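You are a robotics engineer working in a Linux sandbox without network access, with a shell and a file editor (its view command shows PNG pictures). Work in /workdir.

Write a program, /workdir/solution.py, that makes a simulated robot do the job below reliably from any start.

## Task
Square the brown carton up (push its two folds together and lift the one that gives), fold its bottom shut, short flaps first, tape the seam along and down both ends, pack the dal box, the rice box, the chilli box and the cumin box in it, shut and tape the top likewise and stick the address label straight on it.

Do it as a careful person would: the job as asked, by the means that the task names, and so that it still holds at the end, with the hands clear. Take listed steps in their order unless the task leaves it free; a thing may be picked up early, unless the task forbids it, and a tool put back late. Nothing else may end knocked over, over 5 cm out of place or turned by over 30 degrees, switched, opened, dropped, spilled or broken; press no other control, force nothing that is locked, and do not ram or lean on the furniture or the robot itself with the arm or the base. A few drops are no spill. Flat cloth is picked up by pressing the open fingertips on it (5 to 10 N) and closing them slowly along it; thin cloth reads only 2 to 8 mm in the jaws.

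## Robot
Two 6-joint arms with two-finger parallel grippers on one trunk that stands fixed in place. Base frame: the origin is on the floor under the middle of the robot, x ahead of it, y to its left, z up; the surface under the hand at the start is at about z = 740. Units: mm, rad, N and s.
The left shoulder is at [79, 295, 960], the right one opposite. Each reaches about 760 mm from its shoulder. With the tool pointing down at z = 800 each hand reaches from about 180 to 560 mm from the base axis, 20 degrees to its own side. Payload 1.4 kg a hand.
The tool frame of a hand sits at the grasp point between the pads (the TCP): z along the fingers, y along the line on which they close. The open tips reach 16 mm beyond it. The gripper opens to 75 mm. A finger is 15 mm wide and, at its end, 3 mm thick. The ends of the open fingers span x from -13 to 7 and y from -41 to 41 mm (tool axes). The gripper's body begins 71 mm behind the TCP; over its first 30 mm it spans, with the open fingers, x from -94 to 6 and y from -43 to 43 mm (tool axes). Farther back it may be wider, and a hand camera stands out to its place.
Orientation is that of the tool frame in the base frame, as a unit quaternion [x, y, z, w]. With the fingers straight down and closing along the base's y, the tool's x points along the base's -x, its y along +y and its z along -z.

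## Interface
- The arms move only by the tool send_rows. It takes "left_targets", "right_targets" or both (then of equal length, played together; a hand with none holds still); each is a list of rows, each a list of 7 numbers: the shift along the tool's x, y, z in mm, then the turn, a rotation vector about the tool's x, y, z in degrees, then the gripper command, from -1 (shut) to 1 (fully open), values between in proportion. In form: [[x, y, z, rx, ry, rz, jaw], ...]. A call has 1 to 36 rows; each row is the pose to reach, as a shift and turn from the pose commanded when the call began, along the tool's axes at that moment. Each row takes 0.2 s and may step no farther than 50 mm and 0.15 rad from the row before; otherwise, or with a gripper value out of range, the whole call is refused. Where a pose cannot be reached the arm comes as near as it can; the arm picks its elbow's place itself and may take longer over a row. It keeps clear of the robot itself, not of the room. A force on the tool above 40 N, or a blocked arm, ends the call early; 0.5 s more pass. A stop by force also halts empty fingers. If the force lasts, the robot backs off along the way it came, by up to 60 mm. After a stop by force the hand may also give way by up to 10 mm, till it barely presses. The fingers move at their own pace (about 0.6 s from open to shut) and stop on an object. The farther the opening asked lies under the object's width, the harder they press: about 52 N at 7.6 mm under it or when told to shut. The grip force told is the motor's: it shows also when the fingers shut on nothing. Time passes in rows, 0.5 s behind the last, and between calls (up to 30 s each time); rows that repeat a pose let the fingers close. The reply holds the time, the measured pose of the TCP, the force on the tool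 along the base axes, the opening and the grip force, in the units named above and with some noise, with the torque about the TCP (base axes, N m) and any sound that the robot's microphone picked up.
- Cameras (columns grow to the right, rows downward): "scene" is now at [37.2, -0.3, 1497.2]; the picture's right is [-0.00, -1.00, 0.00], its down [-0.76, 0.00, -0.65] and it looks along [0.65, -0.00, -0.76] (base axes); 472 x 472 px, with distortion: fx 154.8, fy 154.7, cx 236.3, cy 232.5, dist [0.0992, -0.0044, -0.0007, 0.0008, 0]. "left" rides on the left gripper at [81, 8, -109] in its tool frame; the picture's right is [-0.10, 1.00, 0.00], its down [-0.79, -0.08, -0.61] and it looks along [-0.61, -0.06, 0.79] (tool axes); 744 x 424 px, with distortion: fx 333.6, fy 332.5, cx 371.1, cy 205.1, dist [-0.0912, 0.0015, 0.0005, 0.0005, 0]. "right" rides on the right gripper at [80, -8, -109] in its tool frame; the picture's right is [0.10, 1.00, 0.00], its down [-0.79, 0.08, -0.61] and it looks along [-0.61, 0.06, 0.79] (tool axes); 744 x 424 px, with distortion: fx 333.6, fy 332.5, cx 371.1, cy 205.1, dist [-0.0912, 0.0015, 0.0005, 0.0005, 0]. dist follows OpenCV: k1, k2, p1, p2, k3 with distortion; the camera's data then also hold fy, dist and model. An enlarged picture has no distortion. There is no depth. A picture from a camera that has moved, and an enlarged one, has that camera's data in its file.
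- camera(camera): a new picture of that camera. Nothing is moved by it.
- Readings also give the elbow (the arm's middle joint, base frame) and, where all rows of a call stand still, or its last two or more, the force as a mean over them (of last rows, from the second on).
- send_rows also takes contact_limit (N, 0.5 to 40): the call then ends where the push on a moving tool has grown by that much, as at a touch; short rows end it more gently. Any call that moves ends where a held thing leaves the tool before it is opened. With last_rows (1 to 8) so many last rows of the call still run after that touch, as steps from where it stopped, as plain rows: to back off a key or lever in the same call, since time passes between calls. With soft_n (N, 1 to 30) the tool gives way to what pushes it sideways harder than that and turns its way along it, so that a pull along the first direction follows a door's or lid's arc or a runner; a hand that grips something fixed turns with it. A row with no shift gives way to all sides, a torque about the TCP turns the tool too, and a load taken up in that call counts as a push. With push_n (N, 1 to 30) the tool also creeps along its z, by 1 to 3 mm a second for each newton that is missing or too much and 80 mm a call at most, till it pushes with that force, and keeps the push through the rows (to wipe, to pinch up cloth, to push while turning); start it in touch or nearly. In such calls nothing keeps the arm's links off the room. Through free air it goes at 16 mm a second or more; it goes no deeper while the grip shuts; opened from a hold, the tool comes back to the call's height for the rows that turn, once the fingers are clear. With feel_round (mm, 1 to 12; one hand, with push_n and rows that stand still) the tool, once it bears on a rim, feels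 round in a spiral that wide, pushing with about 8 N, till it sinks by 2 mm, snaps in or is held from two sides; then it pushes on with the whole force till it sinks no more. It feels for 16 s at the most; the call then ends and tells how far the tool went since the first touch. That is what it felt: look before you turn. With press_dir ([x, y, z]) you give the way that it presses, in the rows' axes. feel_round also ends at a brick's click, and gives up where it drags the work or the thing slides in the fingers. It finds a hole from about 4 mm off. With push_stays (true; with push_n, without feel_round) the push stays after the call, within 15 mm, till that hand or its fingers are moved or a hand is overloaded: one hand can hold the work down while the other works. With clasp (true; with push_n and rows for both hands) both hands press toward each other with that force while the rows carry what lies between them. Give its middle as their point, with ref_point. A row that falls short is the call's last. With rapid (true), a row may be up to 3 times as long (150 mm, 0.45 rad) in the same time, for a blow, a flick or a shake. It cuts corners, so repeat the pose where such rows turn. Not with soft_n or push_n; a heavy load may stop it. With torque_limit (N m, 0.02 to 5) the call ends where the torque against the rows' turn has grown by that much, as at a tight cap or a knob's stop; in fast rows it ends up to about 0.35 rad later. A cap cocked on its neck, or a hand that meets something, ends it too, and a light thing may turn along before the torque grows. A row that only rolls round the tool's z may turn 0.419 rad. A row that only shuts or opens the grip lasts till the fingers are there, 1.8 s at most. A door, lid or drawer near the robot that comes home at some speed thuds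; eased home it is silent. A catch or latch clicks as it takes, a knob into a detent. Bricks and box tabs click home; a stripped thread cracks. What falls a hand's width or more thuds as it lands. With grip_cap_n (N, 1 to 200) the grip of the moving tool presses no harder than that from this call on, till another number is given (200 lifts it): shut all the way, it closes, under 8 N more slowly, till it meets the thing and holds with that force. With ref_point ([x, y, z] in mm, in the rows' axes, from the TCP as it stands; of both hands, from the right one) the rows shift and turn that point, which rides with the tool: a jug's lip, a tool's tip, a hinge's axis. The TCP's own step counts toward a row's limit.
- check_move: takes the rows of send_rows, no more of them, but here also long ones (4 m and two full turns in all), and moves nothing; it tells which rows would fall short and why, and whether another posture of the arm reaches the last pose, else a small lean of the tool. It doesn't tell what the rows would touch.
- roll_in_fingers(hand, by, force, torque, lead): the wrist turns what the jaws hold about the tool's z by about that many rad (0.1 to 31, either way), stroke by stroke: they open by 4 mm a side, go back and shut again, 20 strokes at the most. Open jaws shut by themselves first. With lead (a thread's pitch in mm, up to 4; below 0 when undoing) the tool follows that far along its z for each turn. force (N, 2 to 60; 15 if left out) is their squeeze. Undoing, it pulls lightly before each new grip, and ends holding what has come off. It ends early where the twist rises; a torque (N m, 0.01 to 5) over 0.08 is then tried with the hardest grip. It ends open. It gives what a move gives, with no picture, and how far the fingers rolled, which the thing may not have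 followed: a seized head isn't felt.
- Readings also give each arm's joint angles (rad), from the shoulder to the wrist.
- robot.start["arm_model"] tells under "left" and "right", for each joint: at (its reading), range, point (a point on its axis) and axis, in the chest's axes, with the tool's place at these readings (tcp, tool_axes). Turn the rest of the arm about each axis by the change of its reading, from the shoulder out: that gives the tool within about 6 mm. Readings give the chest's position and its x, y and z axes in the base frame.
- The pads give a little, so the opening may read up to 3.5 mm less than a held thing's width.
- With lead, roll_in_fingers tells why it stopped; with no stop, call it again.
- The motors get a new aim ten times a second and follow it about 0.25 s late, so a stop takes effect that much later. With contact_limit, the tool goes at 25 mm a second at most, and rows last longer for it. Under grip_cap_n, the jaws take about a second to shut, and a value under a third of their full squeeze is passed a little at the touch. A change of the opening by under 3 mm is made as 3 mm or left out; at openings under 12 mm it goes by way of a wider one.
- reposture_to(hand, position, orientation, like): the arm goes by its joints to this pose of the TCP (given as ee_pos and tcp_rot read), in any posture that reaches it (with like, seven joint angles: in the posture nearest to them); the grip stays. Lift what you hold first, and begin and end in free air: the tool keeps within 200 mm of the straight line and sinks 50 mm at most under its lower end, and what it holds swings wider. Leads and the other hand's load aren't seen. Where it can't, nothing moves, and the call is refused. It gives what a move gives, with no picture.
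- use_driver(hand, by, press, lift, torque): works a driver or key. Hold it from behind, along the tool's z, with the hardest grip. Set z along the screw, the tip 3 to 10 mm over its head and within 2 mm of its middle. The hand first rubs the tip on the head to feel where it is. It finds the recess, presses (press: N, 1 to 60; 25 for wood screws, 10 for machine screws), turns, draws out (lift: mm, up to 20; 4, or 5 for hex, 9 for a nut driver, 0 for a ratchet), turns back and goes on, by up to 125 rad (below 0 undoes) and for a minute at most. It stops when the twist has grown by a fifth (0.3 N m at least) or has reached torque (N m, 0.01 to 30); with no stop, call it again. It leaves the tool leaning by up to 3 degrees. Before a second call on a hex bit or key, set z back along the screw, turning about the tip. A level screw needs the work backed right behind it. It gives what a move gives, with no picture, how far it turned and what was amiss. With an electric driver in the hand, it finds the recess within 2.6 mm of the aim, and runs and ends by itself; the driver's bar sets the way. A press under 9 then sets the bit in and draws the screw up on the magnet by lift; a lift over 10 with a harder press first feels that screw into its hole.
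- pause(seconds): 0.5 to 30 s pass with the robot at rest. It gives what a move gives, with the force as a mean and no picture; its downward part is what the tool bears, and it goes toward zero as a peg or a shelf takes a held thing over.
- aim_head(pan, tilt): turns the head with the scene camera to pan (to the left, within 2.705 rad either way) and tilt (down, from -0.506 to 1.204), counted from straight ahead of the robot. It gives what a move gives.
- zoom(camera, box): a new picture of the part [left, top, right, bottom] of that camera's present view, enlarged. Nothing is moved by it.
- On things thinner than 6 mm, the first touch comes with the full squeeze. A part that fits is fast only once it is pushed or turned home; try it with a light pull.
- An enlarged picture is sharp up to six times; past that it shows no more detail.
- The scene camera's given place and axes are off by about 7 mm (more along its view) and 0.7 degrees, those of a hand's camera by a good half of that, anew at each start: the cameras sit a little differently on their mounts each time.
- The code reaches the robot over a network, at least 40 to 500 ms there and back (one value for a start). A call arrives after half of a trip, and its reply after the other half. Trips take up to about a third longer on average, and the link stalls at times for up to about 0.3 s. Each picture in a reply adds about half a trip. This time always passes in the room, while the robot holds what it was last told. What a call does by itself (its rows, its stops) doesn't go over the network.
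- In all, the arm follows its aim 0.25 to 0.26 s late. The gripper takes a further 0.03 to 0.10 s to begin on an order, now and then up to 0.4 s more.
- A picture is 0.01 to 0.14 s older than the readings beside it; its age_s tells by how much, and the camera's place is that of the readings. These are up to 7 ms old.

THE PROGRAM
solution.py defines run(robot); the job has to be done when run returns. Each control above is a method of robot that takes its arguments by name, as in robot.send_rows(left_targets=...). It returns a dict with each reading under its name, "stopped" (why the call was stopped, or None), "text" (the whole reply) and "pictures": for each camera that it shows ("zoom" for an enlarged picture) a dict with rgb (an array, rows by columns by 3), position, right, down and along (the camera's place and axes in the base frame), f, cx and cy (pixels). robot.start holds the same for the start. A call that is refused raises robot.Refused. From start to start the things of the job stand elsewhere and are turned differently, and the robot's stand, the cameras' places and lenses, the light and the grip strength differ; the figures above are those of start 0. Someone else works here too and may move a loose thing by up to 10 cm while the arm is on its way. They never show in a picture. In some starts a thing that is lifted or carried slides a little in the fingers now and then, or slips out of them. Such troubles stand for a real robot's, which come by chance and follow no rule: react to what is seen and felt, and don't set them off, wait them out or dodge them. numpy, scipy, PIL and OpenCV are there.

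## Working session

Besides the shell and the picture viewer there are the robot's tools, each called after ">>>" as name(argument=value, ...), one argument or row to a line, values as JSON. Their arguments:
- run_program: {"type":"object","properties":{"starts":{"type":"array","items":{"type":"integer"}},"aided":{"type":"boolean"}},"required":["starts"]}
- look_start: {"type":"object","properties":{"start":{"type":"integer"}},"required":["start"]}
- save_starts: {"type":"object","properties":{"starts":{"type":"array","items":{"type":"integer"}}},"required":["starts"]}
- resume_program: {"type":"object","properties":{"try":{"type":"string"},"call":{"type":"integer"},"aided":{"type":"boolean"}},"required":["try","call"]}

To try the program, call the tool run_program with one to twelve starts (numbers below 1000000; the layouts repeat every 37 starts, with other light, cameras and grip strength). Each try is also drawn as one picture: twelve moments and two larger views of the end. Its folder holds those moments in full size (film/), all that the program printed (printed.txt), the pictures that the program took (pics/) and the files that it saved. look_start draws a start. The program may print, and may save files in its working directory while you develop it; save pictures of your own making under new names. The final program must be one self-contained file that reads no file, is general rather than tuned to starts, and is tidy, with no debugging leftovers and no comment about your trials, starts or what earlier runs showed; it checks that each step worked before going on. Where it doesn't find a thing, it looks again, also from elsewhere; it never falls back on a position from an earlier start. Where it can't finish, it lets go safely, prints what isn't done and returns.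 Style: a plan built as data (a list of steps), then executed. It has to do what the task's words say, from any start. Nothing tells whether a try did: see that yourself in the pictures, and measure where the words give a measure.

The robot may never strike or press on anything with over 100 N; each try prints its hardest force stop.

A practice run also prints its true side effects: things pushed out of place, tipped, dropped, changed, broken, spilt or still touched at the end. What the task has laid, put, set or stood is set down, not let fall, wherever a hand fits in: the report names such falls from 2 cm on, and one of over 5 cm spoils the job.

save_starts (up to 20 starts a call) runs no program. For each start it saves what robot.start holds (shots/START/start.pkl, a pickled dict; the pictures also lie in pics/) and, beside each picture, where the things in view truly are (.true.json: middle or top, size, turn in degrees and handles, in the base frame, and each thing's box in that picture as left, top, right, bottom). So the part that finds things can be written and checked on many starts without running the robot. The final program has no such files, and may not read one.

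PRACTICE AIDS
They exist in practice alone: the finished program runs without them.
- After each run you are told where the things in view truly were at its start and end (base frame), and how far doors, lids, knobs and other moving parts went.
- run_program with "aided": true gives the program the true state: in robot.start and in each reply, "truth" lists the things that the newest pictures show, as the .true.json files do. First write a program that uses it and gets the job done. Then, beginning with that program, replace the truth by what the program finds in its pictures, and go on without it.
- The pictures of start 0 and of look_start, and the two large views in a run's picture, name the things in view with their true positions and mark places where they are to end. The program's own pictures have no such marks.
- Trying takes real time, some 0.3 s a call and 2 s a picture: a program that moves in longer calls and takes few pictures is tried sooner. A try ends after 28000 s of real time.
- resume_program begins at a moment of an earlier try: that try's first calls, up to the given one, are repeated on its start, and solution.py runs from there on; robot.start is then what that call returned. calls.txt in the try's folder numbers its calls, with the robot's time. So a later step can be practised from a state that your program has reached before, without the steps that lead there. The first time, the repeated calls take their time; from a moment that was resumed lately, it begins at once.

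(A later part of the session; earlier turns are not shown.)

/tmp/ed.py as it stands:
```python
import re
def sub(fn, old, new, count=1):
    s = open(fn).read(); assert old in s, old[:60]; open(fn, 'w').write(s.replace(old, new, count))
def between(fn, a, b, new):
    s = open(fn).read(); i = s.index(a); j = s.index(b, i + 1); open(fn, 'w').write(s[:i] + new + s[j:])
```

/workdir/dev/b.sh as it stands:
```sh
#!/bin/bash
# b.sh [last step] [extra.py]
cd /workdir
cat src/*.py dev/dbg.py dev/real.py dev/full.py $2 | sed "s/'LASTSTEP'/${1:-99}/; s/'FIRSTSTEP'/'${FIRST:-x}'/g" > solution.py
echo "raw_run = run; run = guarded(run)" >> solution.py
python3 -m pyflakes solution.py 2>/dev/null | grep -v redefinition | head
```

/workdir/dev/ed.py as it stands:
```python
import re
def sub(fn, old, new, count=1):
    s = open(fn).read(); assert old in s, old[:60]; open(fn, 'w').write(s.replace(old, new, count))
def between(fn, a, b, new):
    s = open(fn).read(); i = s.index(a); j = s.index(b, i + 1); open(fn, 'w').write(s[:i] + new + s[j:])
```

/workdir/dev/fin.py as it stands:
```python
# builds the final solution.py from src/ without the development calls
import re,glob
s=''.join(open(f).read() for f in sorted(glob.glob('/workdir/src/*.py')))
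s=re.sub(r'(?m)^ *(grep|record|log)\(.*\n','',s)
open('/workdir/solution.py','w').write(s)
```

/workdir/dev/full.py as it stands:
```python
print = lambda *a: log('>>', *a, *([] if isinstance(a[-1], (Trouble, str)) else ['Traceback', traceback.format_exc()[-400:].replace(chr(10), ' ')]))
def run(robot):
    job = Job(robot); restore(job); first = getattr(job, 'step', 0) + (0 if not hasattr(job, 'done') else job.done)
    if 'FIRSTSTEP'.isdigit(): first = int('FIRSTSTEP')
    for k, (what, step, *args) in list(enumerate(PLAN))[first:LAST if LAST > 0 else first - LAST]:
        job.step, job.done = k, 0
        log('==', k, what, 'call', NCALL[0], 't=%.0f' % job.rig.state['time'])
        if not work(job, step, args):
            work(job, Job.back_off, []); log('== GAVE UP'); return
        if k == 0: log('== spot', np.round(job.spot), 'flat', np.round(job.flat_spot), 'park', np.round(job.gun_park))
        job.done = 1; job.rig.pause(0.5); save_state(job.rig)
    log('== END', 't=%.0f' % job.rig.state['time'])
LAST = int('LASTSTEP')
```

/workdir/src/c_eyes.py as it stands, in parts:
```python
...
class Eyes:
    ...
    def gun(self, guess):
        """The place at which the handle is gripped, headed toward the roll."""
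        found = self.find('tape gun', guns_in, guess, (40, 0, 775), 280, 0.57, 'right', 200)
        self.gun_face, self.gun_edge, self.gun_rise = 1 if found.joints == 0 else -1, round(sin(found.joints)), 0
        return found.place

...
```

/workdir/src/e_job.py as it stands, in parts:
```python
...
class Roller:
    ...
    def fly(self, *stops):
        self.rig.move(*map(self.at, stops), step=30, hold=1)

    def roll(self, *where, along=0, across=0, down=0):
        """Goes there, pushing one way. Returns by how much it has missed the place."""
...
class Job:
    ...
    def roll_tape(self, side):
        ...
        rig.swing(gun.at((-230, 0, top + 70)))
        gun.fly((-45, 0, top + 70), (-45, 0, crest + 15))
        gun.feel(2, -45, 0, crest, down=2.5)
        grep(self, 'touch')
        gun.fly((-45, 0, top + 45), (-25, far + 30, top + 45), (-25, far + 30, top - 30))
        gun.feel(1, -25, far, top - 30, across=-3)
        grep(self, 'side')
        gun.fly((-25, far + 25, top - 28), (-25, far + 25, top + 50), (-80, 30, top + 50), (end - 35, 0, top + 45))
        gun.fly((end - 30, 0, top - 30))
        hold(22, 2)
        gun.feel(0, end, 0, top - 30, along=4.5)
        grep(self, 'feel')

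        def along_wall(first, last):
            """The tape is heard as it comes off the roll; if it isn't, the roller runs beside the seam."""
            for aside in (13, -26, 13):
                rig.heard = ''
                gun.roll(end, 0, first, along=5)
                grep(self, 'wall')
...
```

>>> resume_program(
  try="127_start135",
  call=274,
  aided=true,
)

```text
start 135: the program ran to its end; ended at 1052 s after 179 calls; force stops 0; side effects: none; picture: runs/128_start135/film.png
truly, at the start (base frame, mm): dal box middle [260.0, 369.0, 773.0], turned 92.0 degrees; brown carton inside top [417.0, 160.0, 828.0], turned -80.0 degrees; rice box middle [361.0, 415.0, 773.0], turned -115.0 degrees; chilli box middle [504.0, 368.0, 770.0], turned -142.0 degrees; cumin box middle [663.0, 381.0, 770.0], turned -92.0 degrees; address label middle [637.0, -240.0, 815.0], turned -106.0 degrees; brown carton back bottom flap middle [397.0, -16.0, 752.0], turned to 0.0 degrees (shut 90.0, open 0.0); brown carton left bottom flap middle [367.0, 187.0, 749.0], turned to 0.0 degrees (shut 90.0, open 0.0); brown carton left wall middle [455.0, 202.0, 749.0], turned to 2.0 degrees (shut 90.0, open 0.0); brown carton front bottom flap middle [369.0, 152.0, 742.0], turned to 0.0 degrees (shut 90.0, open 0.0); brown carton back wall middle [490.0, 0.0, 752.0], turned to 178.0 degrees (shut 90.0, open 0.0); brown carton left top flap middle [544.0, 217.0, 749.0], turned to 0.0 degrees (shut 90.0, open 0.0); brown carton back top flap middle [582.0, 16.0, 752.0], turned to 0.0 degrees (shut 90.0, open 0.0); red tape gun middle [393.0, -346.0, 769.0], turned 4.0 degrees
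truly, at the end (base frame, mm): dal box middle [260.0, 369.0, 773.0], turned 92.0 degrees; brown carton inside top [420.0, 10.0, 921.0], turned 88.0 degrees; rice box middle [379.0, 427.0, 773.0], turned 179.0 degrees; chilli box middle [499.0, 419.0, 770.0], turned -92.0 degrees; cumin box middle [663.0, 381.0, 770.0], turned -92.0 degrees; address label middle [637.0, -240.0, 815.0], turned -106.0 degrees; red tape gun middle [356.0, -472.0, 767.0], turned 30.0 degrees
truly, parts that move: brown carton back bottom flap turns from 90 (shut) to 0 (open) degrees: 0 at the start, -0.2 to 90.3 on the way, 90.3 at the end; brown carton left bottom flap turns from 90 (shut) to 0 (open) degrees: 0 at the start, 0 to 151.5 on the way, 91.7 at the end; brown carton left wall turns from 90 (shut) to 0 (open) degrees: 2 at the start, 2 to 135 on the way, 87.8 at the end; brown carton front bottom flap turns from 90 (shut) to 0 (open) degrees: 0 at the start, 0 to 90.4 on the way, 90.3 at the end; brown carton back wall turns from 90 (shut) to 0 (open) degrees: 178 at the start, 45 to 178 on the way, 92.2 at the end; brown carton left top flap turns from 90 (shut) to 0 (open) degrees: 0 at the start, 0 to 0 on the way, -0 at the end; brown carton back top flap turns from 90 (shut) to 0 (open) degrees: 0 at the start, -2.1 to 17.6 on the way, 6.5 at the end; brown carton right bottom flap turns from 90 (shut) to 0 (open) degrees: 91.3 at the start, 91.3 to 91.3 on the way, 91.3 at the end
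```

```bash
cd /workdir; sed -n 1,60p runs/128_start135/dbg.txt | sed 's/l tip[^|]*| //' | cut -c1-170
```

```text
cwd /workdir/runs/128_start135
restored 660.3 660.3
== 10 tape the other end and half of the bottom call 0 t=660
   ?eye tape gun None 0.79 180 [ 290. -491.   29.] err [-9. -4. -1.]
mv t=697 r tip[ 451 -184 1091] e[ -1   0 -11] F[ 0  0 -1] g22 i:([435,9,921],88,None) lw:87.8
      roller true [-44.  -6.] 943 err [-5. -1. -2.]
   feel 2 -4
touch t=697 r tip[ 451 -184 1091] e[ -1   0 -11] F[ 0  0 -1] g22 i:([435,9,921],88,None) lw:87.8
      roller true [-44.  -6.] 943 err [-5. -1. -2.]
mv t=701 r tip[ 596 -170 1040] e[ -2  -2 -53] F[ 1  0 -4] g22 i:([435,9,921],88,None)
      roller true [-26. 137.] 891 err [-5. -2. -4.]
mv t=704 r tip[ 567 -166 1033] e[  3 -13 -41] F[ 4  0 -5] g22 i:([424,10,921],88,None) btf:8
      roller true [-27. 119.] 883 err [-2. -5. -4.]
mv t=706 r tip[ 565 -165 1041] e[  2 -14 -49] F[ 3 -1 -6] g22 i:([423,10,921],88,None) btf:8.3
      roller true [-29. 118.] 889 err [ 1. -6. -6.]
mv t=708 r tip[ 565 -164 1048] e[  2 -14 -51] F[ 2 -1 -6] g22 i:([423,10,921],88,None) btf:8.3
      roller true [-29. 118.] 896 err [ 1. -7. -6.]
   feel 1 -11
mv t=710 r tip[ 556 -163 1052] e[  4 -14 -47] F[ 4  0 -4] g22 i:([417,10,920],88,None) btf:12.1
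      roller true [-27. 118.] 900 err [ 3. -6. -5.]
   feel 1 -8
mv t=712 r tip[ 548 -164 1053] e[  5 -15 -45] F[ 4  0 -5] g22 i:([416,10,920],88,None) btf:12.4
      roller true [-29. 120.] 899 err [10. -7. -7.]
   feel 1 -6
mv t=713 r tip[ 542 -165 1053] e[  4 -16 -45] F[ 4 -1 -5] g22 i:([413,10,920],88,None) btf:13.9
      roller true [-28. 118.] 901 err [12. -5. -6.]
   feel 1 -7
mv t=715 r tip[ 536 -165 1054] e[  5 -16 -44] F[ 4  0 -4] g22 i:([412,10,920],88,None) btf:14.3
      roller true [-30. 119.] 900 err [17. -8. -8.]
   feel 1 -5
side t=715 r tip[ 536 -165 1054] e[  5 -16 -44] F[ 4  0 -4] g22 i:([412,10,920],88,None) btf:14.3
      roller true [-30. 119.] 900 err [17. -8. -8.]
mv t=719 r tip[ 410 -304 1141] e[  3  -2 -39] F[ 0  1 -4] g22 i:([423,10,921],88,None) btf:7.9
      roller true [-164.  -11.] 994 err [16. -1. -3.]
mv t=721 r tip[ 409 -300 1066] e[ -1  -2 -39] F[ 0  0 -3] g22 i:([423,10,921],88,None) btf:7.9
      roller true [-160.  -14.] 919 err [14. -1. -3.]
mv t=723 r tip[ 409 -300 1066] e[ -1  -2 -39] F[-1  0 -3] g22 i:([424,9,921],88,None) btf:7.5
      roller true [-159.  -15.] 919 err [14. -1. -3.]
  ## 726 heard: rip
mv t=726 r tip[ 408 -255 1078] e[  2  -4 -33] F[ 0  0 -4] g22 i:([425,10,921],88,None) btf:7
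      roller true [-106.  -23.] 941 err [15.  0. -2.]
mv t=728 r tip[ 418 -251 1074] e[  0  -1 -23] F[0 0 0] g22 i:([425,10,921],88,None) btf:7
      roller true [-98. -14.] 943 err [14.  1. -0.]
mv t=730 r tip[ 419 -251 1070] e[  0  -1 -12] F[ 0  0 -1] g22 i:([425,10,921],88,None) btf:7
      roller true [-96.  -7.] 941 err [16. -0. -1.]
   feel 0 34
mv t=732 r tip[ 419 -221 1069] e[  0  -1 -20] F[ 0  0 -1] g22 i:([425,10,921],88,None) lw:87.8 btf:7
      roller true [-65.  -8.] 943 err [16. -1. -0.]
mv t=734 r tip[ 417 -220 1067] e[ 0 -1 -7] F[0 0 0] g22 i:([425,10,921],88,None) lw:87.8 btf:7
      roller true [-64.  -7.] 942 err [14. -2. -2.]
  ## 736 heard: snap, rip
mv t=736 r tip[ 412 -221 1063] e[ 1 -2  4] F[0 0 0] g22 i:([425,10,921],88,None) lw:87.8 btf:7
      roller true [-62.  -7.] 943 err [15. -1.  1.]
   feel 0 39
  ## 739 heard: rip
mv t=739 r tip[ 411 -192 1060] e[-1 -3 -4] F[ 0 -1 -2] g22 i:([425,10,921],88,None) lw:87.8 btf:7
      roller true [-30.  -8.] 944 err [17. -2.  0.]
  ## 741 heard: rip
   feel 0 48
  ## 744 heard: rip
```

```bash
cd /workdir && cat > /tmp/e3.py <<'EOF'
exec(open('dev/ed.py').read())
f='src/e_job.py'
sub(f, """        gun.fly((end - 30, 0, top - 30))
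        hold(22, 2)
""", """        gun.fly((end - 30, 0, top - 20))
        gun.roll(end - 30, 0, top - 30)
        hold(22, 2)
""")
EOF
python3 /tmp/e3.py; dev/b.sh -1; sed -n 360,369p runs/127_start143/calls.txt | tr '\n' ';'
```

```text
360 812.4 s send_rows;361 814.0 s send_rows;362 817.8 s send_rows;363 819.6 s send_rows;364 820.6 s send_rows;365 825.6 s send_rows;366 832.2 s send_rows;367 832.2 s camera;368 838.7 s send_rows;369 838.8 s zoom;
```

>>> resume_program(
  try="127_start143",
  call=368,
  aided=true,
)

```text
start 143: the program ran to its end; ended at 1028 s after 59 calls; force stops 0; side effects: none; picture: runs/129_start143/film.png
truly, at the start (base frame, mm): brown carton middle [482.0, -11.0, 742.0], turned -87.0 degrees; dal box middle [339.0, 149.0, 773.0], turned -78.0 degrees; brown carton inside top [437.0, -14.0, 828.0], turned -87.0 degrees; rice box middle [404.0, 367.0, 773.0], turned -136.0 degrees; chilli box middle [483.0, 205.0, 770.0], turned 82.0 degrees; cumin box middle [664.0, 206.0, 770.0], turned -175.0 degrees; address label middle [767.0, -411.0, 815.0], turned -70.0 degrees; brown carton front bottom flap middle [388.0, -17.0, 742.0], turned to 0.0 degrees (shut 90.0, open 0.0); brown carton left bottom flap middle [390.0, 18.0, 749.0], turned to 0.0 degrees (shut 90.0, open 0.0); brown carton back bottom flap middle [398.0, -187.0, 752.0], turned to 0.0 degrees (shut 90.0, open 0.0); brown carton left wall middle [480.0, 24.0, 749.0], turned to 2.0 degrees (shut 90.0, open 0.0); brown carton back wall middle [492.0, -181.0, 752.0], turned to 178.0 degrees (shut 90.0, open 0.0); brown carton left top flap middle [569.0, 29.0, 749.0], turned to 0.0 degrees (shut 90.0, open 0.0); brown carton front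 top flap middle [575.0, -6.0, 742.0], turned to 0.0 degrees (shut 90.0, open 0.0); brown carton back top flap middle [586.0, -175.0, 752.0], turned to 0.0 degrees (shut 90.0, open 0.0)
truly, at the end (base frame, mm): brown carton middle [362.0, 27.0, 792.0], turned 92.0 degrees; dal box middle [539.0, 296.0, 765.0], turned -59.0 degrees; brown carton inside top [449.0, 30.0, 748.0], turned 92.0 degrees; rice box middle [405.0, 420.0, 773.0], turned 177.0 degrees; chilli box middle [515.0, 419.0, 770.0], turned 176.0 degrees; cumin box middle [664.0, 206.0, 770.0], turned -175.0 degrees; address label middle [767.0, -411.0, 815.0], turned -70.0 degrees; red tape gun middle [379.0, -524.0, 769.0], turned -106.0 degrees
truly, parts that move: brown carton front bottom flap turns from 90 (shut) to 0 (open) degrees: 0 at the start, 0 to 90.3 on the way, 90.2 at the end; brown carton left bottom flap turns from 90 (shut) to 0 (open) degrees: 0 at the start, 0 to 150.6 on the way, 89.9 at the end; brown carton back bottom flap turns from 90 (shut) to 0 (open) degrees: 0 at the start, 0 to 90.4 on the way, 90.2 at the end; brown carton left wall turns from 90 (shut) to 0 (open) degrees: 2 at the start, 2 to 135 on the way, 87.8 at the end; brown carton back wall turns from 90 (shut) to 0 (open) degrees: 178 at the start, 45 to 178 on the way, 92.2 at the end; brown carton left top flap turns from 90 (shut) to 0 (open) degrees: 0 at the start, 0 to 7.4 on the way, 1.4 at the end; brown carton front top flap turns from 90 (shut) to 0 (open) degrees: 0 at the start, -5 to 8 on the way, 1.2 at the end; brown carton back top flap turns from 90 (shut) to 0 (open) degrees: 0 at the start, -4.3 to 6.5 on the way, 0.2 at the end
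```

```bash
cd /workdir; cat runs/129_start143/dbg.txt | cut -c1-210; ls runs/129_start143/pics | grep png | tr '\n' ' '
```

```text
cwd /workdir/runs/129_start143
restored 847.6 838.7
== 11 see that the seam of the bottom is taped all along call 0 t=839
seam [-110 -108 -106 -104 -102 -100  -98  -96  -94  -92  -90  -88  -86  -84  -82  -80  -78  -76  -74  -72  -70  -68  -66  -64  -62  -60  -58  -56  -54  -52  -50  -48  -46  -44  -42  -40  -38  -36  -34
  -32  -30  -28  -26  -24  -22  -20  -18  -16  -14  -12  -10   -8   -6   -4   -2    0    2    4    6    8   10   12   14   16   18   20   22   24   26   28   30   32   34   36   38   40   42   44
   46   48   50   52   54   56   58   60   62   64   66   68   70   72   74   76   78   80   82   84   86   88   90   92   94   96   98  100  102  104  106  108  110] t=839  i:([450,29,748],93,None)
held t=856 l tip[435  91 902] e[ 50 -27  70] F[-4  0 18] g71 i:([450,29,748],93,None)
held t=868 l tip[438  91 900] e[ 49 -27  69] F[-3 -1 16] g71 i:([447,31,748],94,None)
held t=880 l tip[439  92 900] e[ 48 -26  69] F[-4 -1 16] g71 i:([444,32,748],95,None)
>> Trouble: the long flaps are not down
seam [-110 -108 -106 -104 -102 -100  -98  -96  -94  -92  -90  -88  -86  -84  -82  -80  -78  -76  -74  -72  -70  -68  -66  -64  -62  -60  -58  -56  -54  -52  -50  -48  -46  -44  -42  -40  -38  -36  -34
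  -32  -30  -28  -26  -24  -22  -20  -18  -16  -14  -12  -10   -8   -6   -4   -2    0    2    4    6    8   10   12   14   16   18   20   22   24   26   28   30   32   34   36   38   40   42   44
   46   48   50   52   54   56   58   60   62   64   66   68   70   72   74   76   78   80   82   84   86   88   90   92   94   96   98  100  102  104  106  108  110] t=892  i:([444,32,748],95,None)
held t=909 l tip[426  94 901] e[ 52 -27  69] F[-3 -1 17] g71 i:([444,32,748],95,None)
held t=921 l tip[430  94 900] e[ 52 -26  68] F[-2 -1 18] g71 i:([441,34,748],96,None)
held t=933 l tip[431  95 899] e[ 50 -26  67] F[-3  0 18] g71 i:([440,36,748],97,None)
>> Trouble: the long flaps are not down
seam [-110 -108 -106 -104 -102 -100  -98  -96  -94  -92  -90  -88  -86  -84  -82  -80  -78  -76  -74  -72  -70  -68  -66  -64  -62  -60  -58  -56  -54  -52  -50  -48  -46  -44  -42  -40  -38  -36  -34
  -32  -30  -28  -26  -24  -22  -20  -18  -16  -14  -12  -10   -8   -6   -4   -2    0    2    4    6    8   10   12   14   16   18   20   22   24   26   28   30   32   34   36   38   40   42   44
   46   48   50   52   54   56   58   60   62   64   66   68   70   72   74   76   78   80   82   84   86   88   90   92   94   96   98  100  102  104  106  108  110] t=945  i:([440,38,748],98,None)
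clasped t=962 l tip[418 155 857] e[ 9 17 -5] F[-2  8  0] g0 | r tip[452 -81 857] e[ 19 -21  -6] F[ 2 -7 -1] g50 i:([438,38,750],98,None) lw:87.8 ltf:5.7 rtf:7.3
rolled t=965 l tip[441 145 865] e[13 19 -5] F[ 0  8 -1] g0 | r tip[448 -92 860] e[ 15 -19 -11] F[ 0 -8 -1] g50 i:([445,29,755],92,None) lw:87.8 ltf:7.4 rtf:7.9
down t=966 l tip[444 145 855] e[16 20  0] F[ 0 10  2] g0 | r tip[450 -91 856] e[ 17 -19   0] F[ 0 -9  1] g50 i:([450,27,748],92,None) lw:87.8 ltf:5.3 rtf:9.5
held t=991 l tip[439  89 902] e[ 47 -27  70] F[-6 -1 17] g70 i:([452,27,748],91,None)
held t=1003 l tip[443  89 900] e[ 47 -27  69] F[-3  1 16] g70 i:([450,27,748],91,None)
held t=1015 l tip[444  90 898] e[ 46 -26  68] F[-4 -1 17] g70 i:([449,29,748],92,None)
>> Trouble: the long flaps are not down
== GAVE UP
421_zoom.png 422_zoom.png 423_zoom.png 438_zoom.png 439_zoom.png 440_zoom.png 455_zoom.png 456_zoom.png 457_zoom.png 467_zoom.png 482_scene.png 
```

```bash
cd /workdir && for d in runs/*_start143; do [ $d != runs/127_start143 ] && [ -f $d/state2.pkl ] && mv $d/state2.pkl $d/state2.old; done; FIRST=13 dev/b.sh 14
```

```text
(no output)
```

>>> resume_program(
  try="127_start143",
  call=368,
  aided=true,
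)

```text
start 143: the program ran to its end; ended at 924 s after 39 calls; force stops 0; side effects: none; picture: runs/130_start143/film.png
truly, at the start (base frame, mm): brown carton middle [482.0, -11.0, 742.0], turned -87.0 degrees; dal box middle [339.0, 149.0, 773.0], turned -78.0 degrees; brown carton inside top [437.0, -14.0, 828.0], turned -87.0 degrees; rice box middle [404.0, 367.0, 773.0], turned -136.0 degrees; chilli box middle [483.0, 205.0, 770.0], turned 82.0 degrees; cumin box middle [664.0, 206.0, 770.0], turned -175.0 degrees; address label middle [767.0, -411.0, 815.0], turned -70.0 degrees; brown carton front bottom flap middle [388.0, -17.0, 742.0], turned to 0.0 degrees (shut 90.0, open 0.0); brown carton left bottom flap middle [390.0, 18.0, 749.0], turned to 0.0 degrees (shut 90.0, open 0.0); brown carton back bottom flap middle [398.0, -187.0, 752.0], turned to 0.0 degrees (shut 90.0, open 0.0); brown carton left wall middle [480.0, 24.0, 749.0], turned to 2.0 degrees (shut 90.0, open 0.0); brown carton back wall middle [492.0, -181.0, 752.0], turned to 178.0 degrees (shut 90.0, open 0.0); brown carton left top flap middle [569.0, 29.0, 749.0], turned to 0.0 degrees (shut 90.0, open 0.0); brown carton front top flap middle [575.0, -6.0, 742.0], turned to 0.0 degrees (shut 90.0, open 0.0); brown carton back top flap middle [586.0, -175.0, 752.0], turned to 0.0 degrees (shut 90.0, open 0.0)
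truly, at the end (base frame, mm): brown carton middle [377.0, 37.0, 792.0], turned 91.0 degrees; dal box middle [497.0, 87.0, 772.0], turned 90.0 degrees; rice box middle [406.0, 420.0, 773.0], turned 177.0 degrees; chilli box middle [515.0, 419.0, 770.0], turned 176.0 degrees; cumin box middle [664.0, 206.0, 770.0], turned -175.0 degrees; address label middle [767.0, -411.0, 815.0], turned -70.0 degrees; red tape gun middle [379.0, -524.0, 769.0], turned -106.0 degrees
truly, parts that move: brown carton front bottom flap turns from 90 (shut) to 0 (open) degrees: 0 at the start, 0 to 90.3 on the way, 90.3 at the end; brown carton left bottom flap turns from 90 (shut) to 0 (open) degrees: 0 at the start, 0 to 90 on the way, 90 at the end; brown carton back bottom flap turns from 90 (shut) to 0 (open) degrees: 0 at the start, 0 to 90.3 on the way, 90.2 at the end; brown carton left wall turns from 90 (shut) to 0 (open) degrees: 2 at the start, 2 to 87.8 on the way, 87.8 at the end; brown carton back wall turns from 90 (shut) to 0 (open) degrees: 178 at the start, 92.2 to 178 on the way, 92.2 at the end; brown carton left top flap turns from 90 (shut) to 0 (open) degrees: 0 at the start, 0 to 0.7 on the way, 0.6 at the end; brown carton front top flap turns from 90 (shut) to 0 (open) degrees: 0 at the start, 0 to 1.2 on the way, 1.2 at the end; brown carton back top flap turns from 90 (shut) to 0 (open) degrees: 0 at the start, -0.4 to 0.2 on the way, -0.4 at the end
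```

```bash
cd /workdir; cat runs/130_start143/dbg.txt | cut -c1-210; ls runs/130_start143/pics | grep png | tr '\n' ' '
```

```text
cwd /workdir/runs/130_start143
restored 799.0 838.7
== 13 pack the dal box call 0 t=839
   moved dal box [600 380  90] [533. 290. 120.]
  ## 853 stopped in row 5 (left hand): the held thing left the tool; the comman
   ?eye dal box None hand (100, 66, 50) [528. 306. -58.] err [ -2. -10.   4.]
straddle 0 t=882 l tip[518 328 787] e[ 1  3 17] F[-2  1  6] g75 C:([363,24,792],93,90) lw:87.8
straddle 6 t=885 l tip[513 321 775] e[1 0 4] F[ 0 -1  1] g75 C:([363,24,792],93,90) lw:87.8
half t=910 l tip[480  70 805] e[-3 -3 -7] F[ 1 -2 -2] g64 C:([363,24,792],93,90) lw:87.8
in t=912 l tip[495  66 788] e[ 1 -7 16] F[ 2 -4  4] g65 C:([376,37,792],91,90) lw:87.8
== END t=924
421_zoom.png 422_zoom.png 423_zoom.png 424_zoom.png 426_left.png 435_left.png 437_zoom.png 438_zoom.png 439_zoom.png 442_left.png 451_zoom.png 460_scene.png 
```

```bash
cd /workdir && python3 dev/fin.py && python3 -m pyflakes solution.py; grep -n "grep(\|log(\|record(" solution.py; python3 -c "import ast;ast.parse(open('solution.py').read())"; cp solution.py final_131.py; rm -rf src_bak16; cp -r src src_bak16; wc -l solution.py
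```

```text
279:    r, g, b = np.moveaxis(np.log(np.float32(rgb) + 4), -1, 0)
1928 solution.py
python3.13: No module named pyflakes
```

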